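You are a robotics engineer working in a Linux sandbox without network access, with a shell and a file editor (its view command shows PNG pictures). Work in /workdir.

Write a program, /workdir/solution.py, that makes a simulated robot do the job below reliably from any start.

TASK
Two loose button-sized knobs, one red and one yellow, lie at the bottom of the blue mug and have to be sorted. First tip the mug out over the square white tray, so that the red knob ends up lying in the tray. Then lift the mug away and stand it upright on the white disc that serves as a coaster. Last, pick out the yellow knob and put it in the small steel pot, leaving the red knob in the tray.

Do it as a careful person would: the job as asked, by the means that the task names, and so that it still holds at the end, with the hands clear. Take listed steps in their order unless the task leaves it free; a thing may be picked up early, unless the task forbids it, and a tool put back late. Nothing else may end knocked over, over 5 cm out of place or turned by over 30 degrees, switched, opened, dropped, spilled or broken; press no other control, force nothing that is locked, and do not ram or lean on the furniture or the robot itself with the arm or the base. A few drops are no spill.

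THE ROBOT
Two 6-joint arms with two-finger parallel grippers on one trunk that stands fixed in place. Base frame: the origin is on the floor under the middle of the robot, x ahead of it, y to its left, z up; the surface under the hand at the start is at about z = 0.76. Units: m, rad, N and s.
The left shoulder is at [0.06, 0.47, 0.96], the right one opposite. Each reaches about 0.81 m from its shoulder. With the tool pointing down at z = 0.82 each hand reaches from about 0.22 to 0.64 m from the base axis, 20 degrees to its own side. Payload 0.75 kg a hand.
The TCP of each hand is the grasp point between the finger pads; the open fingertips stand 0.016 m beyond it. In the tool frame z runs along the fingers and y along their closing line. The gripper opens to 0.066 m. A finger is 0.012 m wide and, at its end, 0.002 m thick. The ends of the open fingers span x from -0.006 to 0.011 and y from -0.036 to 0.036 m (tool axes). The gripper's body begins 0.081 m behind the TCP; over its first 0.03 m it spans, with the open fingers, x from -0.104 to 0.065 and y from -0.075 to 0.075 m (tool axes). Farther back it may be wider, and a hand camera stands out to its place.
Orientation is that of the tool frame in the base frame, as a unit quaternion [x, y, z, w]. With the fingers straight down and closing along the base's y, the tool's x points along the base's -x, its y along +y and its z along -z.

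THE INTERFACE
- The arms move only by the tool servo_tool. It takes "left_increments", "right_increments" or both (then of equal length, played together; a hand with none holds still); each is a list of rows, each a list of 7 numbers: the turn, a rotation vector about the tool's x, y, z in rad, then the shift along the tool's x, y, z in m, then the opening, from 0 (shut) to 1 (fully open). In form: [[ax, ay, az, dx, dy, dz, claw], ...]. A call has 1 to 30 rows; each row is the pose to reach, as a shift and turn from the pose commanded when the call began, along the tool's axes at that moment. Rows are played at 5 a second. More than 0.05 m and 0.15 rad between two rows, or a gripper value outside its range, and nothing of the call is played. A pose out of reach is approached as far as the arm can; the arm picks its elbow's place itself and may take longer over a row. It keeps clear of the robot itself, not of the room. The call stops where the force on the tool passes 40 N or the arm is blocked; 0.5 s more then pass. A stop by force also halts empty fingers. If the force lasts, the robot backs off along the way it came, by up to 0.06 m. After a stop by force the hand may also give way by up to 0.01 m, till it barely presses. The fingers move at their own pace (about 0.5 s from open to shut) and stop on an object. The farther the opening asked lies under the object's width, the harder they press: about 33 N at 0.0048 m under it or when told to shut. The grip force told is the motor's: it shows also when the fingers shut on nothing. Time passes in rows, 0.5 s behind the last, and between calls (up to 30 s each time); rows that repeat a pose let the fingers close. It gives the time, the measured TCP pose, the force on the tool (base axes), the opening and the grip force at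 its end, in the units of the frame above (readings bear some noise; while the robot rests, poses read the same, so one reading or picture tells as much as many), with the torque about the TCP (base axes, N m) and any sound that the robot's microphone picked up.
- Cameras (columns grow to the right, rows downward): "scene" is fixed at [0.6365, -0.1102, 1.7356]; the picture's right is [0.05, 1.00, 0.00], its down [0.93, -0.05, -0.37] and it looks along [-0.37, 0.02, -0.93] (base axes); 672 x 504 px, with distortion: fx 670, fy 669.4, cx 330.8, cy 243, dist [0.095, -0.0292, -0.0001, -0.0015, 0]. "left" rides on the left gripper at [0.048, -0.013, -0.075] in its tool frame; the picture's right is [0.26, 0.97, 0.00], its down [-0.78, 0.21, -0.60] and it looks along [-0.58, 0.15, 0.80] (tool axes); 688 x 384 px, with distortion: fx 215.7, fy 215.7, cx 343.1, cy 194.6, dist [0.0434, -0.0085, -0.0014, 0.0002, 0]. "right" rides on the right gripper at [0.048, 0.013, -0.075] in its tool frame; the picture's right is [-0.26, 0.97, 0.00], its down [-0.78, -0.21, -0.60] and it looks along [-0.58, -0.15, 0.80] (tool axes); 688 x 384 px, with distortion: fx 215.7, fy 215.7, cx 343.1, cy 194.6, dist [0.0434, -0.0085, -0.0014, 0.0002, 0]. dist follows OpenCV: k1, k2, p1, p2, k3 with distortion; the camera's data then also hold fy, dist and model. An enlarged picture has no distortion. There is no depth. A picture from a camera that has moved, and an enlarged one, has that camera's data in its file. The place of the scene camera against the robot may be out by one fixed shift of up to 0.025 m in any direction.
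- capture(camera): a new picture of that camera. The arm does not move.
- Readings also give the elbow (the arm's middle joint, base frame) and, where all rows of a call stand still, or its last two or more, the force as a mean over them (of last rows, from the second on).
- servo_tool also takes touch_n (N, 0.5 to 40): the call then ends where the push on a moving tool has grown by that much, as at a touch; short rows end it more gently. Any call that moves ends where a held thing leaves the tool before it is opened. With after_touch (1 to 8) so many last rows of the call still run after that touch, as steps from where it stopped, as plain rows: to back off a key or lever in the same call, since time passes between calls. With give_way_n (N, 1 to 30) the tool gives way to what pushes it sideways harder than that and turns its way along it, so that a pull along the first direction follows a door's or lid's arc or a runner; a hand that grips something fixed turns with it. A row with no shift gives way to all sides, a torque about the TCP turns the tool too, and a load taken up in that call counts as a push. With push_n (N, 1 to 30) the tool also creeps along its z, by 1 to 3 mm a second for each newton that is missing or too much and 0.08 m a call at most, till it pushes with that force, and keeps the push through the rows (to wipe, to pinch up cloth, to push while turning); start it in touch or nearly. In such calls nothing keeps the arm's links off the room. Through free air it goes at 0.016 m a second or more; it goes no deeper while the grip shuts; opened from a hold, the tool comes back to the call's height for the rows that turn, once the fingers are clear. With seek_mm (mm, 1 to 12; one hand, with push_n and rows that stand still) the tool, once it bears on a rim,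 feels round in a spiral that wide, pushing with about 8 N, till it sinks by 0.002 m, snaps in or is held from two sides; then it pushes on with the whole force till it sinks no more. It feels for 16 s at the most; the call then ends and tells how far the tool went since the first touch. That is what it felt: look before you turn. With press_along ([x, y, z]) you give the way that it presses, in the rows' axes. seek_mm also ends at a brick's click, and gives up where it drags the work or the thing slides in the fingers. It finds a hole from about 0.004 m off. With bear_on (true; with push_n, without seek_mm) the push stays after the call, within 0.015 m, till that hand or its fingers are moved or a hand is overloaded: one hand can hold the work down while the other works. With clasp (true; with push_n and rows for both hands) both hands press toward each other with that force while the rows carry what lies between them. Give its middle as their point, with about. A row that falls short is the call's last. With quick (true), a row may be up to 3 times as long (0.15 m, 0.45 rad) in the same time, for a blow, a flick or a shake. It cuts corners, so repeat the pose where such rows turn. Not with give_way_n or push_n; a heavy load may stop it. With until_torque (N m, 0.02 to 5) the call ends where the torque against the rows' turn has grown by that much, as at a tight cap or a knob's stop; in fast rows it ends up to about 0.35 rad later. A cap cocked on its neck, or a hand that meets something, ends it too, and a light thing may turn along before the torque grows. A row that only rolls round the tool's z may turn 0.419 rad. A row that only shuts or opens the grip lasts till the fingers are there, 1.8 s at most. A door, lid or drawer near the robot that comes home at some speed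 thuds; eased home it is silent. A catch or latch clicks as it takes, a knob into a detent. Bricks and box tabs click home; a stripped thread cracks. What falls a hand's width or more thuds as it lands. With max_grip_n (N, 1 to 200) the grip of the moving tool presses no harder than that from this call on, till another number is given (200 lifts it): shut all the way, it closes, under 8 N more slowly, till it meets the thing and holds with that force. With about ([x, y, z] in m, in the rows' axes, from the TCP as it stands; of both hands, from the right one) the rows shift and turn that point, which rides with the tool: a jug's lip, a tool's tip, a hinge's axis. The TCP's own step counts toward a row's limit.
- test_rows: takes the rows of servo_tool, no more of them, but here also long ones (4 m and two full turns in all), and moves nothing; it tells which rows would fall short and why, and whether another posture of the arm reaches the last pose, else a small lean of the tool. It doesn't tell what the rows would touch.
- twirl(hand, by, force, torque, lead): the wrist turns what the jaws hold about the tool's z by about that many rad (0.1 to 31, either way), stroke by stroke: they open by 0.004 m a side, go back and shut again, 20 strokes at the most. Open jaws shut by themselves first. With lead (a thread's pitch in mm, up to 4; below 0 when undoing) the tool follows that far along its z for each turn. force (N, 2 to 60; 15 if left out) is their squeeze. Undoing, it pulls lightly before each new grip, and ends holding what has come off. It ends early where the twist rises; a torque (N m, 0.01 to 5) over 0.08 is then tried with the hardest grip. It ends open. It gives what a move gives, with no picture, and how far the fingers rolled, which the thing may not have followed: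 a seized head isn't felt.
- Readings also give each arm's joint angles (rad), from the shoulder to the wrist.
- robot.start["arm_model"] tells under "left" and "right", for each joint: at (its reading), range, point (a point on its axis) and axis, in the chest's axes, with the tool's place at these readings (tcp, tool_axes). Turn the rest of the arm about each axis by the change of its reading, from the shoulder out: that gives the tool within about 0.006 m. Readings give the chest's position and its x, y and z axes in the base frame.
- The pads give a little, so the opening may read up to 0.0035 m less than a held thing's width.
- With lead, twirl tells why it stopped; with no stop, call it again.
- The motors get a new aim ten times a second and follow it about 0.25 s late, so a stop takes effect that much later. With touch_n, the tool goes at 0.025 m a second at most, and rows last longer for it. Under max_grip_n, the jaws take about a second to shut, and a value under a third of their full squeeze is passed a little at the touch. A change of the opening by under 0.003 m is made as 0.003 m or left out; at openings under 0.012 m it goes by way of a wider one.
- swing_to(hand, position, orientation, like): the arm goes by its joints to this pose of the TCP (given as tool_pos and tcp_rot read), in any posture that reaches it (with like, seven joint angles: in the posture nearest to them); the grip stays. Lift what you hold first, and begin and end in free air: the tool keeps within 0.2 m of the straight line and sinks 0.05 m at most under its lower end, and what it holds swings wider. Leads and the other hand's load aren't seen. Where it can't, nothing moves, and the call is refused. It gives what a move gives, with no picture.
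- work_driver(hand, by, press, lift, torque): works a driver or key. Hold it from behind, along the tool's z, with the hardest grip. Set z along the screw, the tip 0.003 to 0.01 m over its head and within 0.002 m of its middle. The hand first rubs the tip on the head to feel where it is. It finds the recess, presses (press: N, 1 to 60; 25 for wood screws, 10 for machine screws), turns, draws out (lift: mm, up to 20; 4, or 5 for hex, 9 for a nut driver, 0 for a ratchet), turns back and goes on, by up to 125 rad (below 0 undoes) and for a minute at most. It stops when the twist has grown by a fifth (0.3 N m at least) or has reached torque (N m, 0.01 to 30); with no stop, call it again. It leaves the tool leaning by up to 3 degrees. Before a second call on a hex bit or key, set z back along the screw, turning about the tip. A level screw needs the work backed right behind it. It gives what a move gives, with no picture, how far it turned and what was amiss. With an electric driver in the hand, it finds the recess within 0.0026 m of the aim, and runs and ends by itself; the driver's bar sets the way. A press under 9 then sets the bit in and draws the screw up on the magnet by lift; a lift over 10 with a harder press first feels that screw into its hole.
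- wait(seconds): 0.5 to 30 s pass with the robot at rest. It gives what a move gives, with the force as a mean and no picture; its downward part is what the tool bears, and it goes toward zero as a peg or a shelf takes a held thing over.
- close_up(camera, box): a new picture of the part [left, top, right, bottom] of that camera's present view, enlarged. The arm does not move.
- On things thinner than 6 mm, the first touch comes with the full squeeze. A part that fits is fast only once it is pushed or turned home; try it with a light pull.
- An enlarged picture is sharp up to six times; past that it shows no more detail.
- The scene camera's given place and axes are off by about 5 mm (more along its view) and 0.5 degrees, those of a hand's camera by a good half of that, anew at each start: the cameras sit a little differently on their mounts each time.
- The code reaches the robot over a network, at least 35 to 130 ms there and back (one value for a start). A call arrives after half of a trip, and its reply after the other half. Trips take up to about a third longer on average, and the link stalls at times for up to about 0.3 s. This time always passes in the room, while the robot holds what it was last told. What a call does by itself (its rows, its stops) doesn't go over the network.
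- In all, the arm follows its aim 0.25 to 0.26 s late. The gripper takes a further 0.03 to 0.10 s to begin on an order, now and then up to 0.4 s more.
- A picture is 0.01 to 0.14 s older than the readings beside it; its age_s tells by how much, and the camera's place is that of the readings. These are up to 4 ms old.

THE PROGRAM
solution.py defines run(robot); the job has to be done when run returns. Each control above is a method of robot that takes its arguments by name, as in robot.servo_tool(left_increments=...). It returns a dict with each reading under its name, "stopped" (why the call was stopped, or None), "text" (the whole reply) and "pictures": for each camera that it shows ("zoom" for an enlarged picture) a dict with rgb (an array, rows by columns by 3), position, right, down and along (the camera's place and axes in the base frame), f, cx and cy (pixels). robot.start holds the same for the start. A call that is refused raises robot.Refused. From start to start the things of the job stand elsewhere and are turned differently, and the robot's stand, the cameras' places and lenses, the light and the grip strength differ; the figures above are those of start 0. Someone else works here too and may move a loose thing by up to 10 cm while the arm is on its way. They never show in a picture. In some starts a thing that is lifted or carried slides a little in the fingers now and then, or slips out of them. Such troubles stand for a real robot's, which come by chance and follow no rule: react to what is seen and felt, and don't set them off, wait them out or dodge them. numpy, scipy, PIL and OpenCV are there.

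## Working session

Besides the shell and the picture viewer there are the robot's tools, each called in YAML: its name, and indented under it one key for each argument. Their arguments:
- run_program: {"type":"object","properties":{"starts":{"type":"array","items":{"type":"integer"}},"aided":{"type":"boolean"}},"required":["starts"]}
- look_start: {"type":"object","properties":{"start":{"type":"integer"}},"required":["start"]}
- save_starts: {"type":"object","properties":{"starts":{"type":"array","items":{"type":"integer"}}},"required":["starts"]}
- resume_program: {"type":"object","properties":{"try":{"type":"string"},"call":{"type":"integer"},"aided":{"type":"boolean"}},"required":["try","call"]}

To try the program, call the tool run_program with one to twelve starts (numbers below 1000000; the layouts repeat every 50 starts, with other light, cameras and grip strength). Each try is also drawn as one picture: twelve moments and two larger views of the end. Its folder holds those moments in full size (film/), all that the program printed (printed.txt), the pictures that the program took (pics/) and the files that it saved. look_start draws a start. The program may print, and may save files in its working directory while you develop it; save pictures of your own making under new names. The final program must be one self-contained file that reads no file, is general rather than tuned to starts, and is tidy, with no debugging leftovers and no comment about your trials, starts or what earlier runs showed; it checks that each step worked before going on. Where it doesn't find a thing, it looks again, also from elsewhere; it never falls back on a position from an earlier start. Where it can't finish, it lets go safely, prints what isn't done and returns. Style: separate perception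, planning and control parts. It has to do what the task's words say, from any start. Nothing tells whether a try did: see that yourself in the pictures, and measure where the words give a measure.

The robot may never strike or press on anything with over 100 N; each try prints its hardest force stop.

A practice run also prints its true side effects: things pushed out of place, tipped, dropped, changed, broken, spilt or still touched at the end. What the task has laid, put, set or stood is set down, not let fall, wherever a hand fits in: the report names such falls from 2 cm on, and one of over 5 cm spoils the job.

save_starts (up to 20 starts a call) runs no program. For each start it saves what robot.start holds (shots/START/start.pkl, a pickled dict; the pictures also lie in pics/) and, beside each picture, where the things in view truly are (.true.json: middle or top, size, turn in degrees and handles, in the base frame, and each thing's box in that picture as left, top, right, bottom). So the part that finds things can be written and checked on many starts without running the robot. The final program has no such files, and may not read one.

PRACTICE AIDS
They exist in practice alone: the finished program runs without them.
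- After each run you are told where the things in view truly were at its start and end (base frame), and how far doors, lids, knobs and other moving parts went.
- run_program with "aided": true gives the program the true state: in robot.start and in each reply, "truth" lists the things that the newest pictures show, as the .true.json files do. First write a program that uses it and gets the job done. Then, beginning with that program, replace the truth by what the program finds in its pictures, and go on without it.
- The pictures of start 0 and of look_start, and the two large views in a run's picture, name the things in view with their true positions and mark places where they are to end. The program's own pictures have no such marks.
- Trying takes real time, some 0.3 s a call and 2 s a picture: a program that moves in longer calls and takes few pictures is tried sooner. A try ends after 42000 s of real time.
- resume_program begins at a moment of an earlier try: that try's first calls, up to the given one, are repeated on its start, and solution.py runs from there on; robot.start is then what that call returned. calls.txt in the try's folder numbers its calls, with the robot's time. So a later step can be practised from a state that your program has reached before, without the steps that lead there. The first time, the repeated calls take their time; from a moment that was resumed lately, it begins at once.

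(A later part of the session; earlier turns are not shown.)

View /workdir/runs/031_start54/film.png

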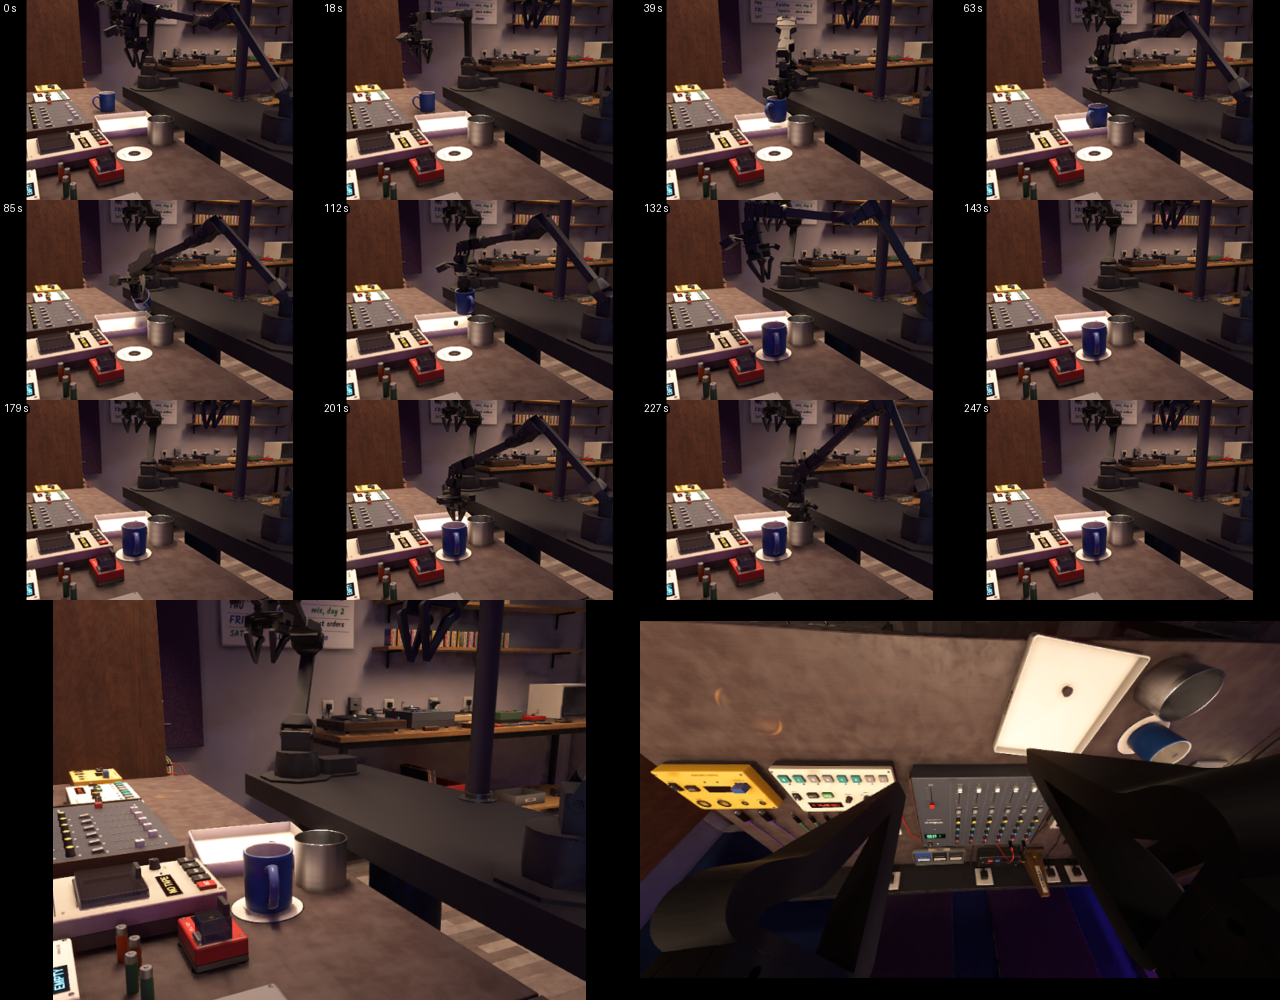

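```bash
cd /workdir && wc -l dev/src/*.py && cat dev/build.sh && cat dev/drv_knob.py && cat dev/drv.py && cat dev/wrap.py
```

```text
   162 dev/src/a_base.py
   769 dev/src/b_view.py
   395 dev/src/c_plan.py
   175 dev/src/d_control.py
   540 dev/src/e_job.py
  2041 total
#!/bin/bash
# concatenate parts
cd /workdir
cat dev/src/*.py > dev/whole.py
if [ "$1" = final ]; then cp dev/whole.py solution.py; fi
import sys; sys.path.insert(0,'/workdir/dev')
from wrap import *
import whole,drop
def run(robot):
    o=drop.pick(robot,[('knob_drop',.25),('knob_drop',.4),('knob_drop',.55),('knob_drop',.7),('shallow_pour',24)])
    robot=instrument(robot);log('option',o);getattr(drop,o[0])(o[1])
    try: whole.run(robot)
    except Exception: log(traceback.format_exc());print('CRASH')
    log('END #%d t=%.0f'%(robot.n,robot.t))
import sys; sys.path.insert(0,'/workdir/dev')
from wrap import *
import whole
def run(robot):
    robot=instrument(robot)
    try: whole.run(robot)
    except Exception: log(traceback.format_exc());print('CRASH')
    log('END #%d t=%.0f'%(robot.n,robot.t))
"""dev-only logging wrapper round the robot and the job"""
import sys,copy,pickle,builtins,time,traceback,functools; sys.path.insert(0,'/workdir/dev')
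import whole
from whole import *
from t_world import truths,err
np.set_printoptions(precision=3,suppress=True,linewidth=200)
def log(*a):
    with open('log.txt','a') as f: builtins.print(*a,file=f)
class Spy:
    def __init__(s,robot): s.r=robot;s.start=robot.start;s.n=0;s.t=0;s.truth=None;s.Refused=robot.Refused
    def __getattr__(s,name):
        f=getattr(s.r,name)
        def call(**k):
            r=f(**k);s.n+=1;s.t=r.get('time',s.t)
            if name in('capture','close_up'): s.truth=r.get('truth')
            else:
                s.force={k:np.linalg.norm(r[k+'_force']) for k in('left','right')}
                extra=[l[:230] for l in r['text'].split('\n') if not l.startswith(('left_','right_','chest','time','right joints allow','left joints allow','stops so far'))]
                if extra or r['stopped']: log('   !! #%d t=%.1f'%(s.n,s.t),r['stopped'],extra)
            return r
        return call
def brief(truth):
    o=''
    for t in truth or []:
        if 'centre' in t and t['name'] in('mug','spare knob'): o+=' | %s %.3f %.3f %.3f t%d y%d'%(t['name'][-4:],*t['centre'],t['tilt'],t['yaw'])
    return o
def instrument(robot,keep=False):
    spy=Spy(robot);views=[]
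    def wrapm(cls,name,after):
        f=getattr(cls,name)
        @functools.wraps(f)
        def g(self,*a,**k):
            t0=time.process_time()
            if cls is whole.Job: log('> %s #%d t=%.1f'%(name,spy.n,spy.t),*[getattr(x,'side',x) for x in a if isinstance(x,(str,whole.Hand))])
            r=f(self,*a,**k)
            if after: after(self,a,k,r,time.process_time()-t0)
            return r
        setattr(cls,name,g)
    for n,f in list(vars(whole.Job).items()):
        if callable(f) and not isinstance(f,staticmethod) and not n.startswith('_') and n not in('travel','way','others','unconfirmed','nearer_hand','pinches','mug_grip','mug_is_on_disc','colours_are_clear','make_room','park','overlook','spot_knobs','work'): wrapm(whole.Job,n,None)
    def moved(h,goal,tag,r):
        e=twist_between(goal,h.tool)
        log('   %s %s #%d %s at'%(h.side[0],tag,spy.n,'' if r else 'FAILED'),goal[:3,3],'err',(e[3:]*1e3).round(1),'%.1f°'%np.degrees(np.linalg.norm(e[:3])),'q',h.reading.joints.round(1),'w %.1f F %.0f'%(h.reading.width*1e3,spy.force[h.side]))
    depth=[0];st=whole.Hand.settle
    def settle(h,goal,*a,**k):
        depth[0]+=1;n=spy.n;r=st(h,goal,*a,**k);depth[0]-=1
        if spy.n>n: moved(h,goal,'settle x%d'%(spy.n-n),r)
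        return r
    whole.Hand.settle=settle
    wrapm(whole.Hand,'follow',lambda h,a,k,r,dt: depth[0] or moved(h,a[0][-1],'follow',r))
    wrapm(whole.Hand,'grip',lambda h,a,k,r,dt: log('   grip %.3f -> %.4f'%(a[0],r)))
    def looked(W,a,k,r,dt):
        v=a[0];log('   look #%d'%spy.n,v.reading.side if v.reading else 'scene',list(a[1]) if len(a)>1 else '','->',','.join(sorted(r)),'|',err(W,truths(spy.truth or [])),brief(spy.truth))
    wrapm(whole.World,'observe',looked)
    vi=whole.View.__init__
    def vinit(v,picture,reading=None):
        vi(v,picture,reading);v.picture=picture
    whole.View.__init__=vinit
    ob=whole.World.observe
    def observe(W,v,wanted=()):
        dump('look',v,W,wanted=list(wanted))
        return ob(W,v,wanted)
    whole.World.observe=observe
    def dump(tag,v,W,**k):
        pic=dict(v.picture);pic['rgb']=cv2.imencode('.png',pic['rgb'])[1]
        with open('looks.pkl','ab') as f: pickle.dump(dict(tag=tag,n=spy.n,picture=pic,reading=v.reading and tuple(v.reading),clear=cv2.imencode('.png',v.clear)[1],world=copy.deepcopy({**W.__dict__,'knobs':[(k.place,k.yellowness) for k in W.knobs]}),truth=spy.truth,**k),f)
    spy.dump=dump
    fk=whole.find_knobs
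    def find_knobs(v,cam,area):
        dump('knob',v,spy.world,area=tuple(area));r=fk(v,cam,area)
        log('   knobs #%d'%spy.n,v.reading.side if v.reading else 'scene','->',*['%s t%d y%d'%(k.centre,np.degrees(np.arccos(k.place[2,2])),k.yellowness) for k in r],brief([t for t in spy.truth or [] if t['name']!='mug']));return r
    whole.find_knobs=find_knobs
    hm=whole.held_mug
    def held_mug(v,cam,grip):
        dump('held',v,spy.world,grip=grip);r=hm(v,cam,grip)
        log('   held #%d'%spy.n,None if r is None else 'depth %.1f'%((.095-r[2,3])*1e3)+' turn %s'%np.degrees(turn_vector((inverse(grip)@r)[:3,:3])).round(1),brief(spy.truth));return r
    whole.held_mug=held_mug
    wi=whole.World.__init__
    def winit(W): wi(W);spy.world=W
    whole.World.__init__=winit
    whole.print=lambda *a: log('PRINT #%d t=%.0f'%(spy.n,spy.t),*a)
    return spy
```

```bash
cd /workdir && cat dev/src/a_base.py && cat dev/src/e_job.py
```

```text
"""Tip two knobs out of a mug into a tray, stand the mug on a disc, put the yellow knob in a pot.

The parts, in order: geometry, perception, planning, control, and the steps of the job.
Units are metres, radians and newtons. A pose is a 4 x 4 matrix in the base frame.
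"""
import copy
import itertools
from collections import Counter, namedtuple

import cv2
import numpy as np
from scipy.linalg import block_diag
from scipy.spatial.transform import Rotation

# ======================================================================================
# Geometry: the things, poses and the arm
# ======================================================================================

TABLE = 0.76
TRAY_HALF, TRAY_HEIGHT, TRAY_FLOOR, TRAY_INNER = 0.12, 0.03, 0.003, 0.114
DISC_RADIUS, DISC_HEIGHT = 0.06, 0.001
POT_RADIUS, POT_HEIGHT, POT_FLOOR = 0.047, 0.085, 0.007
MUG_RADIUS, MUG_HEIGHT, MUG_FLOOR, MUG_WALL = 0.039, 0.095, 0.007, 0.004
KNOB_RADIUS, KNOB_TOP_RADIUS, KNOB_HEIGHT = 0.01, 0.008, 0.016
# Middle line of the handle in the mug's frame: x toward the handle, z up from the foot.
HANDLE = np.array([[0.043, 0, 0.0775], [0.0495, 0, 0.0804], [0.0595, 0, 0.0763], [0.067, 0, 0.0662],
                   [0.069, 0, 0.054], [0.065, 0, 0.040], [0.056, 0, 0.0256], [0.0446, 0, 0.0166]])

FULL_OPENING = 0.066
UPPER_ARM, ELBOW_KINK, FOREARM, HAND_LENGTH = np.hypot(0.3, 0.06), np.arctan2(0.06, 0.3), 0.3, 0.2
SHOULDER = {"left": np.array([0.06, 0.47, 0.96]), "right": np.array([0.06, -0.47, 0.96])}
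# The left arm counts its waist and both rolls the other way round.
JOINT_SIGNS = {"left": np.array([-1, 1, 1, -1, 1, -1]), "right": np.ones(6)}
CAMERA_IN_TOOL = np.array([0.048, 0, -0.075])
TOOL_IN_WRIST = np.array([[0.0, 0, 1], [0, 1, 0], [-1, 0, 0]])

X, Y, Z = np.eye(3)


def unit(v):
    return v / np.maximum(np.linalg.norm(v, axis=-1, keepdims=True), 1e-12)


def wrap(angle):
    return (angle + np.pi) % (2 * np.pi) - np.pi


def heading(angle):
    return np.array([np.cos(angle), np.sin(angle), 0.0])


def bearing(v):
    return np.arctan2(v[1], v[0])


def turn(rotation_vector):
    return cv2.Rodrigues(np.asarray(rotation_vector, float))[0]


def turn_vector(matrix):
    return Rotation.from_matrix(matrix).as_rotvec()


def pose(rotation=None, position=(0, 0, 0)):
    result = np.eye(4)
    if rotation is not None:
        result[:3, :3] = rotation
    result[:3, 3] = position
    return result


def upright(position, yaw=0.0):
    return pose(turn(Z * yaw), position)


def inverse(p):
    return pose(p[:3, :3].T, -p[:3, :3].T @ p[:3, 3])


def apply(p, points):
    return points @ p[:3, :3].T + p[:3, 3]


def shifted(p, shift):
    return pose(p[:3, :3], p[:3, 3] + shift)


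def nudged(p, twist):
    """The pose turned about its own origin and shifted, both along the outer axes."""
    return pose(turn(twist[:3]) @ p[:3, :3], p[:3, 3] + twist[3:])


def twist_between(a, b):
    return np.r_[turn_vector(b[:3, :3] @ a[:3, :3].T), b[:3, 3] - a[:3, 3]]


def distance_between(a, b):
    """How far apart two poses are, a turn counting as the way it takes at a hand's length."""
    return np.linalg.norm(twist_between(a, b) * np.repeat([HAND_LENGTH, 1], 3))


def between(a, b, step=0.02, angle=0.1):
    """Poses along the straight way from a (left out) to b."""
    twist = twist_between(a, b)
    count = int(max(1, np.ceil(np.linalg.norm(twist[3:]) / step), np.ceil(np.linalg.norm(twist[:3]) / angle)))
    return [nudged(a, twist * k / count) for k in range(1, count + 1)]


def pointing(azimuth, lean):
    """Tool axes for fingers that lean from straight down toward an azimuth, hand camera trailing."""
    return turn(Z * azimuth) @ turn(Y * (np.pi - lean))


def arm_chain(side, joints):
    """The elbow, the wrist and the tool's pose at these joint angles."""
    q = joints * JOINT_SIGNS[side]
    waist = turn(Z * q[0])
    elbow = SHOULDER[side] + UPPER_ARM * (waist @ turn(Y * (q[1] + ELBOW_KINK)))[:, 2]
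    forearm = waist @ turn(Y * (q[1] + q[2] - np.pi / 2))
    wrist = elbow + FOREARM * forearm[:, 0]
    axes = forearm @ turn(X * q[3]) @ turn(Y * q[4]) @ turn(X * q[5]) @ TOOL_IN_WRIST
    return elbow, wrist, pose(axes, wrist + HAND_LENGTH * axes[:, 2])


def tool_at(side, joints):
    return arm_chain(side, joints)[2]


def postures(side, tool):
    """The joint angles, elbow up, that reach a tool pose: none, or one for each bend of the wrist."""
    reach = tool[:3, 3] - HAND_LENGTH * tool[:3, 2] - SHOULDER[side]
    cosine = (reach @ reach - UPPER_ARM ** 2 - FOREARM ** 2) / (2 * UPPER_ARM * FOREARM)
    if abs(cosine) > 1:
        return []
    bend, waist = np.arccos(cosine), bearing(reach)
    lean = np.arctan2(np.hypot(*reach[:2]), reach[2]) - np.arctan2(FOREARM * np.sin(bend), UPPER_ARM + FOREARM * cosine)
    w = (turn(Z * waist) @ turn(Y * (lean + bend - np.pi / 2))).T @ tool[:3, :3] @ TOOL_IN_WRIST.T
    return [JOINT_SIGNS[side] * [waist, lean - ELBOW_KINK, bend + ELBOW_KINK, np.arctan2(s * w[1, 0], -s * w[2, 0]),
                                 s * np.arccos(np.clip(w[0, 0], -1, 1)), np.arctan2(s * w[0, 1], s * w[0, 2])]
            for s in (1, -1)]


def ring(radius, height, count):
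    """Points of a level circle, anticlockwise, and their tangents."""
    angles = np.arange(count) * 2 * np.pi / count
    outward = np.c_[np.cos(angles), np.sin(angles), np.zeros(count)]
    return radius * outward + height * Z, np.cross(Z, outward)


# Points on the things' surfaces, each in its own frame.
MUG_BODY = np.vstack([ring(MUG_RADIUS, height, 20)[0] for height in np.linspace(0, MUG_HEIGHT, 5)] + [np.zeros((1, 3))])
MUG_POINTS = np.vstack([MUG_BODY] + [HANDLE + [0.005, s * 0.008, 0] for s in (1, -1)])
POT_POINTS = np.vstack([ring(POT_RADIUS + 0.002, height, 20)[0] for height in (0, POT_HEIGHT + 0.002)])
KNOB_POINTS = np.vstack([ring(KNOB_RADIUS, -KNOB_HEIGHT / 2, 16)[0], ring(KNOB_TOP_RADIUS, KNOB_HEIGHT / 2 + 0.001, 16)[0]])


class Failure(Exception):
    """A step can't be carried out."""


class Setback(Failure):
    """A step has gone wrong, but may be tried again."""
# ======================================================================================
# The job
# ======================================================================================

# The tool's height over the table at which the fingers still clear the pot's rim.
POT_DEPTH = 0.049
# The least difference in yellowness that tells the knobs apart, in square millimetres.
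CLEAR_COLOUR = 20


class Job:
    """The steps of the job. Each looks before it acts and checks what came of it."""

    def __init__(self, robot):
        self.robot, self.world = robot, World()
        self.hands = {side: Hand(robot, self.world, side) for side in SHOULDER}
        self.left, self.right = self.hands["left"], self.hands["right"]
        self.cameras = Cameras(robot, self.world, self.hands)
        self.steps = {"find the things": self.survey, "tip the mug out over the tray": self.tip_mug,
                      "stand the mug on the disc": self.rest_mug, "put the yellow knob in the pot": self.sort_knobs}
        self.to_do = list(self.steps)
        # The way back from pouring, which the next step begins with.
        self.way_back = []
        self.mug_tipped = False

    def work(self):
        setbacks = 0
        while self.to_do:
            try:
                self.steps[self.to_do[0]]()
                del self.to_do[0]
            except Setback as setback:
                setbacks += 1
                if setbacks > 14:
                    raise
                print("Trying again: %s." % setback)
                self.recover()

    def recover(self):
        """Take account of what has slipped, and draw the empty hands back."""
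        for hand in self.hands.values():
            if hand.slipped:
                if hand.hold.name == "mug":
                    self.leave_mug(hand, 0.03)
                hand.hold = None
            if hand.hold is None:
                if hand.tool[2, 3] < TABLE + 0.16:
                    hand.follow([shifted(backed(hand.tool, 0.04), 0.03 * Z)], step=0.015)
                self.park(hand)

    def give_up(self):
        """Set down whatever is still held, and draw the hands back."""
        for hand in self.hands.values():
            if hand.hold and not hand.slipped:
                if hand.hold.name == "mug":
                    self.set_mug_aside(hand)
                else:
                    self.lay_knob(hand, 0.0)
        self.recover()

    # ---- moving and looking ----

    @staticmethod
    def lookout(side, x=0.23, y=0.32, z=1.17, lean=0.2, inward=0.3):
        """A pose high on a hand's own side, from which its camera overlooks the table."""
        sign = np.sign(SHOULDER[side][1])
        return pose(pointing(-sign * inward, lean), [x, sign * y, z])

    def way(self, hand, goal, margin=0.025):
        return transit(Room(self.world), hand.side, hand.tool, goal, hand.points, margin)

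    def travel(self, hand, goal):
        path = self.way(hand, goal)
        return path is not None and hand.follow(path, step=0.04)

    def park(self, hand):
        hand.opening = 0.0 if hand.hold else 1.0
        goal = self.lookout(hand.side)
        if np.linalg.norm((hand.tool - goal)[:3, 3]) > 0.05 and not self.travel(hand, goal):
            hand.follow([shifted(hand.tool, 0.1 * Z), goal])

    def make_room(self, hand):
        """Get the other arm out of this one's way."""
        self.park(self.left if hand is self.right else self.right)

    def survey(self):
        """Find all four things, from as many places as it takes."""
        for hand in self.hands.values():
            hand.follow([self.lookout(hand.side)], step=0.04)
        for place in (None, (0.26, 0.2, 1.12, 0.15, 0.0), (0.3, 0.36, 1.08, 0.0, 0.6), (0.22, 0.25, 1.2, 0.35, -0.2)):
            for name in ("right", "left", "scene") if place else ("scene", "right", "left"):
                if place and name in self.hands:
                    self.hands[name].follow([self.lookout(name, *place)], step=0.04)
                self.cameras.look(name, *self.unconfirmed())
            if place and not self.unconfirmed():
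                break
        if self.world.known != set(OUTLINES):
            raise Failure("not found: " + ", ".join(sorted(set(OUTLINES) - self.world.known)))
        for name in self.unconfirmed():
            self.locate(self.nearer_hand(self.world.place(name)), name)
        self.world.widen_free_span()

    def unconfirmed(self):
        return [name for name in OUTLINES if len(self.world.witnesses[name]) < 2]

    def overlook(self, hand, target, distance, choice=0):
        """Bring a point before a hand's camera; tells whether that could be done."""
        self.make_room(hand)
        hand.opening = 1.0
        options = list(vantages(self.world, hand.side, target, distance))
        return bool(options) and self.travel(hand, options[choice % len(options)])

    def locate(self, hand, name, distance=0.3):
        """Bring a thing before a hand's camera, looking from elsewhere if it isn't where it was."""
        turn_seen = name != "mug"
        for attempt in range(6):
            target = self.world.place(name) + 0.04 * Z
            arrived = self.overlook(hand, target, distance + 0.02 * attempt, attempt)
            seen = self.cameras.look(hand.side, name) if arrived else set()
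            turn_seen |= "turn" in seen
            if not (name in seen and turn_seen):
                for other in self.others(hand):
                    turn_seen |= "turn" in self.cameras.look(other, *({name} - seen))
            if name in seen and turn_seen and np.hypot(*(self.world.place(name) - target)[:2]) < 0.04:
                return
        raise Failure("the %s can't be found" % name)

    def others(self, hand):
        """The cameras that a hand doesn't carry."""
        return ["scene"] + [side for side in self.hands if side != hand.side]

    def confirm(self, name, cameras, within=0.015):
        """Make sure, with the first of these cameras that sees it, that a thing hasn't been moved."""
        before = self.world.place(name)
        any(name in self.cameras.look(camera, name) for camera in cameras)
        if np.linalg.norm(self.world.place(name) - before) > within:
            raise Setback("the %s has been moved" % name)

    # ---- the mug ----

    def take_mug(self, hand, suits):
        """Pinch the mug's wall, by a grip that suits, and lift it a little."""
        self.locate(hand, "mug")
        self.world.widen_free_span()
        grip = self.mug_grip(hand, suits)
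        if grip is None:
            raise Setback("the %s hand can't reach the mug" % hand.side)
        self.lift_mug(hand, self.close_in(hand, grip, RIM_OPENING), grip)

    def lift_mug(self, hand, tool, grip):
        self.world.mug_handled = True
        if not 0.002 < hand.grip(0) < 0.009:
            hand.grip(RIM_OPENING)
            raise Setback("the fingers missed the mug's wall")
        self.world.known.discard("mug")
        hand.hold = Hold("mug", grip)
        hand.move([shifted(tool, 0.03 * Z)], step=0.008)

    def mug_grip(self, hand, suits):
        room = Room(self.world, without=["mug"])
        grips = [] if self.world.mug_fallen else plan_rim_grips(room, hand.side)
        return next((grip for grip in grips if suits(room, grip)), None)

    def close_in(self, hand, grip, opening):
        """Bring the fingers astride the mug's wall, watching that it stays where it was. Returns the tool's pose."""
        planned = self.world.thing("mug")
        hand.opening = opening / FULL_OPENING
        for height in (0.075, 0.05):
            goal = backed(self.world.thing("mug") @ grip, height)
            hand.move(self.way(hand, goal) if height > 0.06 else [goal], 0.004)
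            seen = self.cameras.look(hand.side)
            shift = twist_between(planned, self.world.thing("mug"))
            if "mug" not in seen and height < 0.06 or np.linalg.norm(shift[3:]) > 0.02 or np.linalg.norm(shift[:3]) > 0.3:
                raise Setback("the mug is not where it was")
        tool = self.world.thing("mug") @ grip
        hand.move([backed(tool, 0.05)], 0.0025)
        hand.move([tool], step=0.012)
        hand.settle(tool, 0.003, tries=2)
        return tool

    def check_hold(self, hand):
        """See how the mug sits in the fingers now; tells whether it is still held deep."""
        view = self.cameras.view(hand.side)
        grip = held_mug(view, self.world.mount(view), hand.hold.grip)
        if grip is not None:
            hand.hold = Hold("mug", grip)
        return grip is not None and grip[2, 3] < MUG_HEIGHT - 0.4 * RIM_DEPTH

    def leave_mug(self, hand, spread):
        """Take the mug to stand where the hand has last held it."""
        mug = hand.tool @ inverse(hand.hold.grip)
        self.world.assume("mug", upright(apply(mug, MUG_HEIGHT / 2 * Z), bearing(mug[:3, 0])), [spread, spread, 25 * spread])
        hand.hold = None

    def stand_mug(self, hand, spots, before_landing):
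< truncated lines 358-392 >
...ace, slant = options[0]
        hand = self.hands[side]
        self.make_room(hand)
        self.close_in(hand, rim_grip(*place, slant), RIM_OPENING + rim_span(slant))
        for tool, width in raising_steps(self.world.thing("mug"), place, slant):
            hand.move([tool], step=0.006)
            hand.grip(width)
        self.lift_mug(hand, tool, rim_grip(*place))
        self.set_mug_aside(hand)

    def swivel_mug(self):
        options = plan_swivels(Room(self.world, without=["mug"]))
        if not options:
            raise Failure("the fallen mug can't be reached")
        side, path = options[0]
        hand = self.hands[side]
        self.make_room(hand)
        hand.opening = 1.0
        hand.move(self.way(hand, backed(path[0], 0.05)), 0.003)
        self.confirm("mug", [side])
        hand.move([shifted(tool, -0.012 * Z) for tool in path], step=0.008, angle=0.06)
        hand.move([shifted(path[-1], 0.05 * Z)], step=0.012)
        motion = path[-1] @ inverse(path[0])
        self.world.assume("mug", motion @ self.world.thing("mug"))

    def recover_mug(self):
        """See where the mug has got to, and stand it up if it has fallen over."""
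        for _ in range(5):
            self.locate(self.nearer_hand(self.world.place("mug")), "mug")
            if not self.world.mug_fallen:
                return
            self.raise_mug()
        raise Failure("the mug can't be stood up")

    def hold_mug(self, suits=lambda room, grip: True):
        """Have the mug in the left hand. If that can't reach it, the right hand first brings it nearer."""
        if self.left.hold:
            return
        if self.world.mug_handled and not self.right.hold:
            self.recover_mug()
        if self.right.hold or self.mug_grip(self.left, suits) is None:
            if not self.right.hold:
                self.take_mug(self.right, lambda room, grip: True)
            self.set_mug_aside(self.right)
        self.take_mug(self.left, suits)

    def ask_for_new_grip(self, hand):
        self.set_mug_aside(hand)
        raise Setback("the mug needs a new grip")

    def tip_mug(self):
        hand = self.left
        self.hold_mug(lambda room, grip: plan_tipping(room, hand.side, backed(self.world.thing("mug") @ grip, 0.03), grip))
        self.confirm("tray", self.others(hand), np.inf)
        plan = self.check_hold(hand) and plan_tipping(Room(self.world), hand.side, hand.tool, hand.hold.grip)
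        if not plan:
            self.ask_for_new_grip(hand)
        lining_up, tilting, beyond = plan
        hand.move(lining_up, step=0.02, angle=0.1)
        self.confirm("tray", self.others(hand))
        if not self.check_hold(hand):
            self.ask_for_new_grip(hand)
        self.mug_tipped = True
        hand.move(tilting, step=0.015, angle=0.055)
        hand.settle(tilting[-1], 0.004)
        hand.move(beyond[:8], angle=0.012)
        hand.move(beyond[8:], angle=0.03)
        self.robot.wait(seconds=1.0)
        self.way_back = [shifted(tool, 0.015 * Z) for tool in (tilting + beyond)[::-1]]

    def mug_is_on_disc(self):
        world = self.world
        return "mug" in world.known and not world.mug_fallen and np.hypot(*(world.place("mug") - world.place("disc"))[:2]) < 0.014

    def rest_mug(self):
        hand, way_back, self.way_back = self.left, self.way_back, []
        if way_back:
            hand.follow(way_back, step=0.015, angle=0.055)
        if not self.mug_is_on_disc():
            self.hold_mug()
            self.confirm("disc", self.others(hand), np.inf)
            self.stand_mug(hand, [self.world.place("disc") + DISC_HEIGHT * Z], lambda: self.confirm("disc", ["scene", "left"]))
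        self.locate(hand, "mug")
        self.confirm("disc", ["left", "scene"], np.inf)
        if not self.mug_is_on_disc():
            raise Setback("the mug is off the middle of the disc")

    # ---- the knobs ----

    def spot_knobs(self, camera, area):
        return self.world.note_knobs(self.cameras.knobs_in(camera, area))

    def nearer_hand(self, point):
        return self.left if point[1] > -0.05 else self.right

    def holds_knob(self, name):
        """Look into the pot or the mug for a knob."""
        for choice in range(3):
            self.locate(self.left, name)
            if self.overlook(self.left, self.world.place(name), 0.24, choice) and \
                    self.cameras.knobs_in("left", lambda: self.world.inside(name)):
                return True
        return False

    def inspect(self, knob, choice=0):
        """Look at a knob from close by; tells whether it was seen."""
        hand = self.nearer_hand(knob.centre)
        return self.overlook(hand, knob.centre, 0.19, choice) and knob in self.spot_knobs(hand.side, lambda: self.world.around(knob))

    def count_knobs(self):
        """Account for both knobs. Leaves those that lie in the open in the world; returns how many are in the pot."""
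        world, sightings = self.world, Counter()

        def sure():
            """The knobs that have been seen twice; those seen once get a second look."""
            for knob in [knob for knob, count in sightings.items() if count == 1]:
                if sum(count > 1 for count in sightings.values()) < 2:
                    sightings[knob] += 1 if self.inspect(knob) else -1
            return [knob for knob, count in sightings.most_common(2) if count > 1]

        for hand in self.hands.values():
            self.park(hand)
        self.confirm("tray", ["scene", "right", "left"], np.inf)
        for camera in ("right", "left", "scene"):
            sightings.update(self.spot_knobs(camera, lambda: world.inside("tray")))
        potted = len(sure()) < 2 and self.holds_knob("pot")
        for corner in itertools.product((-0.06, 0.06), repeat=2):
            target = apply(world.thing("tray"), np.array([*corner, 0]))
            hand = self.nearer_hand(target)
            if len(sure()) + potted < 2 and self.overlook(hand, target, 0.27):
                sightings.update(self.spot_knobs(hand.side, lambda: world.inside("tray")))
        world.knobs = sure()
        if len(world.knobs) + potted < 2 and self.holds_knob("mug"):
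            self.to_do = list(self.steps)[1:]
            raise Setback("a knob is still in the mug")
        middles = [np.array([x, y, TABLE]) for x in (0.29, 0.46) for y in np.arange(-0.42, 0.5, 0.17)]
        for middle in sorted(middles, key=lambda point: np.linalg.norm(point - (world.place("tray") + world.place("pot")) / 2)):
            hand = self.nearer_hand(middle)
            if len(sure()) + potted < 2 and self.overlook(hand, middle, 0.3):
                sightings.update(self.spot_knobs(hand.side, lambda: world.on_table(middle, 0.1)))
        world.knobs = sure()
        if len(world.knobs) + potted != 2:
            raise Setback("the two knobs can't be made out")
        return potted

    def colours_are_clear(self):
        return np.ptp([knob.yellowness for knob in self.world.knobs]) > CLEAR_COLOUR

    def sort_knobs(self):
        world = self.world
        for hand in self.hands.values():
            if hand.hold:
                self.lay_knob(hand, 0.0)
        for _ in range(8):
            potted = self.count_knobs()
            for choice, knob in itertools.product((0, 4), [] if potted else list(world.knobs)):
                if not self.colours_are_clear():
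                    self.inspect(knob, choice)
            red, *yellow = sorted(world.knobs, key=lambda knob: knob.yellowness)
            if potted and red.yellowness > CLEAR_COLOUR:
                raise Failure("the wrong knob is in the pot")
            if not world.in_tray(red.centre):
                self.shift_knob(red)
            elif yellow:
                self.pot_knob(yellow[0])
            elif self.mug_is_on_disc():
                return
            else:
                self.to_do = list(self.steps)[2:]
                raise Setback("the mug is no longer on the disc")
        raise Failure("the knobs can't be sorted")

    def pinches(self, hand, knob):
        return plan_knob_pinches(Room(self.world, without=[knob]), hand.side, knob)

    def pot_knob(self, knob):
        """Bring the knob that is taken for the yellow one to the pot, or at least nearer to that."""
        hand, clear = self.left, self.colours_are_clear()
        if not self.pinches(hand, knob):
            return self.shift_knob(knob)
        self.take_knob(hand, knob)
        if not clear:
            knob.yellowness += self.show_knob(hand)
            if knob.yellowness < CLEAR_COLOUR:
                return self.lay_knob(hand, knob.yellowness)
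        self.confirm("pot", self.others(hand), np.inf)
        for _ in range(3):
            before = self.world.place("pot")
            way = plan_lowering(Room(self.world), hand.side, hand.tool, before + POT_DEPTH * Z, hand.points, 0.08)
            hand.move(way and way[0], 0.004, step=0.025, angle=0.12)
            seen = any("pot" in self.cameras.look(camera, "pot") for camera in [hand.side] + self.others(hand))
            if seen and np.linalg.norm(self.world.place("pot") - before) < 0.015:
                return self.leave_in_pot(hand, pose(way[1][:3, :3], self.world.place("pot") + POT_DEPTH * Z))
        self.lay_knob(hand, knob.yellowness)

    def shift_knob(self, knob):
        """Bring a knob to a clear spot in the tray, or drag it free if no hand can pinch it."""
        for hand in (self.left, self.right):
            if self.pinches(hand, knob):
                self.take_knob(hand, knob)
                return self.lay_knob(hand, knob.yellowness)
        for hand in sorted(self.hands.values(), key=lambda hand: np.linalg.norm(knob.centre - SHOULDER[hand.side])):
            if plan_drags(Room(self.world, without=[knob]), hand.side, knob):
                return self.drag_knob(hand, knob)
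        raise Failure("a knob can't be reached")

    def hover(self, hand, knob, plan):
        """Come to just short of the pose that `plan()` gives for a knob, correcting by sight. Returns that pose."""
        self.make_room(hand)
        for _ in range(4):
            tool = plan()
            goal = backed(tool, 0.045)
            near = np.abs(twist_between(hand.tool, goal) / [0.2, 0.2, 0.2, 0.015, 0.015, 0.015]).max() < 1
            hand.move([goal] if near else self.way(hand, goal, 0.015), 0.002)
            if knob not in self.spot_knobs(hand.side, lambda: self.world.around(knob)):
                raise Setback("the knob is not where it was")
            error = twist_between(tool, plan())
            if np.linalg.norm(error[:3]) < 0.01 and np.linalg.norm(error[3:]) < 0.003:
                break
        return plan()

    def take_knob(self, hand, knob):
        """Pinch a knob and lift it a little."""
        def plan():
            options = self.pinches(hand, knob)
            if not options:
                raise Setback("the knob can't be pinched")
            pinch = min(options[:4], key=lambda option: round(np.linalg.norm(turn_vector(option.axes @ hand.tool[:3, :3].T)), 2))
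            hand.opening = pinch.opening / FULL_OPENING
            return knob_pinch(knob, pinch.axes, pinch.offset)

        tool = self.hover(hand, knob, plan)
        hand.move([backed(tool, 0.03)], 0.0015, step=0.01)
        hand.move([tool], step=0.007)
        hand.settle(tool, 0.002, tries=2)
        opening = hand.reading.width
        if not 0.012 < hand.grip(0) < 0.026:
            hand.grip(opening)
            raise Setback("the fingers missed the knob")
        self.world.knobs.remove(knob)
        hand.hold = Hold("knob", inverse(knob.place) @ tool)
        hand.move([backed(tool, 0.035)], step=0.01)
        if not any("tray" in self.cameras.look(camera) for camera in ["scene", *self.hands]):
            self.release_knob(hand, tool, 0.035)
            raise Setback("the tray came up with the knob")

    def drag_knob(self, hand, knob):
        def plan():
            options = plan_drags(Room(self.world, without=[knob]), hand.side, knob)
            if not options:
                raise Setback("the knob can't be dragged")
            return min(options[:3], key=lambda option: round(np.linalg.norm(turn_vector((option[0] @ inverse(hand.tool))[:3, :3])), 2))

        self.hover(hand, knob, lambda: plan()[0])
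        first, last = plan()
        hand.opening = 0.0
        hand.move([shifted(first, 0.012 * Z)], 0.0015, step=0.01)
        hand.follow([shifted(first, -0.005 * Z), shifted(last, -0.005 * Z), shifted(last, 0.04 * Z)], step=0.004)

    def show_knob(self, hand):
        """Turn the underside of the held knob to the right hand's camera; returns the yellowness seen on it."""
        viewer = self.right
        vantage = min(vantages(self.world, viewer.side, self.world.place("tray") + 0.1 * Z, 0.28), key=lambda tool: tool[1, 3])
        hand.move(plan_showing(Room(self.world), hand.side, hand.tool, hand.points, apply(vantage, CAMERA_IN_TOOL)))
        self.travel(viewer, vantage)
        knob = apply(hand.tool @ inverse(hand.hold.grip), 2 * KNOB_POINTS)
        view = self.cameras.zoom(viewer.side, knob)
        colour = yellowness(view, self.world.camera(view), knob) if view else 0.0
        self.park(viewer)
        return colour

    def lay_knob(self, hand, colour):
        """Put the held knob down on a clear spot in the tray."""
        room = Room(self.world)
        spot = plan_clear_spots(room)[0]
        way = plan_lowering(room, hand.side, hand.tool, spot + (hand.load[:, 2].max() + 0.001) * Z, hand.points, 0.04)
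        hand.move(way and way[0], 0.003, step=0.025, angle=0.12)
        self.release_knob(hand, way[1], 0.04)
        hand.move([backed(way[1], 0.04)], step=0.015)
        self.world.knobs.append(Knob(shifted(STANCES[0], spot), colour))

    def release_knob(self, hand, tool, hover):
        """Go straight down to a pose and open the fingers a little."""
        hand.move([shifted(tool, hover * Z)], 0.002)
        hand.move([tool], step=0.01)
        hand.settle(tool, 0.002, tries=2)
        hand.hold = None
        hand.grip(hand.reading.width + 0.006)

    def leave_in_pot(self, hand, tool):
        """Let the knob go deep in the pot. The fingers come out shut, so that they can't catch on its rim."""
        self.release_knob(hand, tool, 0.075)
        if hand.grip(0) > 0.009:
            hand.move([shifted(tool, 0.01 * Z)])
            hand.grip(hand.reading.width + 0.007)
            hand.grip(0)
        hand.move([shifted(tool, 0.075 * Z)], step=0.015)


def run(robot):
    job = Job(robot)
    try:
        job.work()
        for hand in job.hands.values():
            job.park(hand)
    except (Failure, robot.Refused) as failure:
        print("Stopping: %s. Not done: %s." % (failure, "; ".join(job.to_do) or "draw the hands back"))
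        try:
            job.give_up()
        except (Failure, robot.Refused) as second:
            print("The hands could not be cleared: %s." % second)
```

```bash
cd /workdir && sed -n 190,240p dev/src/e_job.py && cat dev/drop.py && cat dev/sum.sh dev/lg.sh dev/ed.py
```

```text
        """Take the mug to stand where the hand has last held it."""
        mug = hand.tool @ inverse(hand.hold.grip)
        self.world.assume("mug", upright(apply(mug, MUG_HEIGHT / 2 * Z), bearing(mug[:3, 0])), [spread, spread, 25 * spread])
        hand.hold = None

    def stand_mug(self, hand, spots, before_landing):
        """Carry the mug low to the first of these spots that allows it, set it down there and rise out of it."""
        self.check_hold(hand)
        room, choices = Room(self.world), itertools.product(spots, (0.02, 0.008))
        way = next(filter(None, (plan_set_down(room, hand.side, hand.tool, hand.hold.grip, *choice) for choice in choices)), None)
        if way is None:
            raise Failure("there is no way to set the mug down")
        path, mug = way
        hand.move(path, step=0.02, angle=0.1)
        before_landing()
        self.check_hold(hand)
        tool = mug @ hand.hold.grip
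        hand.move([backed(tool, 0.025)], 0.003)
        hand.move([backed(tool, 0.01)], step=0.007)
        hand.follow([backed(tool, -0.008)], step=0.004)
        hand.relax()
        self.leave_mug(hand, 0.006)
        hand.grip(RIM_OPENING)
        hand.follow([backed(hand.tool, 0.065)], step=0.015)

    def set_mug_aside(self, hand):
        """Stand the held mug on a free spot that both hands reach or, failing that, where it is."""
        cameras = self.others(hand)
        self.confirm("tray", cameras, np.inf)
        for camera in cameras if self.mug_tipped else []:
            self.spot_knobs(camera, lambda: self.world.inside("tray"))
        foot = (hand.tool @ inverse(hand.hold.grip))[:2, 3]
        spots = plan_handover(Room(self.world)) + [np.r_[foot, self.world.level(foot)]]
        self.stand_mug(hand, spots, lambda: self.confirm("tray", cameras))

    def raise_mug(self):
        """Take the fallen mug by its rim and stand it up. If no hand reaches its mouth, turn that round instead."""
        options = plan_raisings(Room(self.world, without=["mug"]))
        if not options:
            return self.swivel_mug()
        side, place, slant = options[0]
        hand = self.hands[side]
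        self.make_room(hand)
        self.close_in(hand, rim_grip(*place, slant), RIM_OPENING + rim_span(slant))
        for tool, width in raising_steps(self.world.thing("mug"), place, slant):
            hand.move([tool], step=0.006)
            hand.grip(width)
        self.lift_mug(hand, tool, rim_grip(*place))
        self.set_mug_aside(hand)

    def swivel_mug(self):
"""dev only: let go of the mug once, at a chosen tilt of the left tool, to make practice states"""
from wrap import *
import whole
def arm_drop(tilt,back=False):
    play=whole.Hand.play;st=dict(done=False,top=0)
    def p(h,aims):
        if not st['done'] and h.side=='left' and h.hold and h.hold.name=='mug':
            for i,a in enumerate(aims):
                t=np.degrees(np.arccos(-a[2,2]));st['top']=max(st['top'],t)
                if (st['top']>112 and t<tilt) if back else t>tilt:
                    st['done']=True;play(h,aims[:i+1]);hold,h.hold=h.hold,None
                    log('   DROP at tilt %.0f'%t)
                    h.opening=.3;play(h,[h.aim]*5);h.hold=hold;h.opening=0;play(h,[h.aim]*4)
                    log('   DROP: still held');return play(h,aims[i+1:])
        return play(h,aims)
    whole.Hand.play=p
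def pick(robot,options):
    import os
    f='/workdir/dev/drop_count';n=int(open(f).read()) if os.path.exists(f) else 0
    return options[int(abs(robot.start['left_tool_pos'][0]*1e4+robot.start['right_tool_pos'][1]*1e4))%len(options)]
def knob_drop(share):
    """let go of the knob once, on its way to the pot"""
    play=whole.Hand.play;st=dict(done=False)
    def p(h,aims):
        if not st['done'] and h.hold and h.hold.name=='knob' and len(aims)>9:
            i=int(share*len(aims));st['done']=True;play(h,aims[:i+1]);hold,h.hold=h.hold,None
            log('   DROP knob at',h.tool[:3,3]);h.opening=.5;play(h,[h.aim]*5);h.hold=hold;h.opening=0;play(h,[h.aim]*4)
            return play(h,aims[i+1:])
        return play(h,aims)
    whole.Hand.play=p
def shallow_pour(n):
    plan=whole.plan_tipping;st=dict(n=0);tip=whole.Job.tip_mug
    def p(*a):
        r=plan(*a)
        return (r[0],r[1][:n],r[1][n-1:n]*10) if r and st['n']<2 else r
    def t(job): st['n']+=1;return tip(job)
    whole.plan_tipping=p;whole.Job.tip_mug=t
#!/bin/bash
# sum.sh RUN : setbacks, stops, last knob sightings
for d in $(ls -d /workdir/runs/$1* | sort -V); do echo "== ${d##*/} $(tail -1 $d/log.txt) maxF $(grep -oE ' F [0-9]+' $d/log.txt | cut -c4- | sort -n | tail -1) | $(grep -oE '^> (shift_knob|drag_knob|show_knob|lay_knob|raise_mug|swivel_mug|ask_for_new_grip)' $d/log.txt | cut -c3- | tr '\n' ' ')"
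grep -E '^(PRINT|Traceback|[A-Za-z]*Error)|!!' $d/log.txt | grep -v "heard: thud'\]$" | sed -E 's/ +/ /g; s/; the commanded pose is now.*//' | cut -c1-150 | head -${2:-8}; done
#!/bin/bash
# lg.sh RUN [from line pattern] [to pattern] [width]
f=/workdir/runs/$1/log.txt; [ -f $f ] || f=$(ls -d /workdir/runs/$1*|head -1)/log.txt
sed -n "/${2:-.}/,/${3:-^END}/p" $f | sed -E 's/ +/ /g; s/ q \[[^]]*\]//; s/\| tray.*pot [-0-9. ]+//; s/; the commanded pose is now.*//; s/0\.([0-9]{3})/.\1/g' | cut -c1-${4:-170}
def sub(p,*pairs):
    import glob
    p=glob.glob('/workdir/dev/src/%s*'%p)[0];s=open(p).read()
    for a,b in zip(pairs[::2],pairs[1::2]):
        assert s.count(a)==1,(p,a,s.count(a))
        s=s.replace(a,b)
    open(p,'w').write(s)
```

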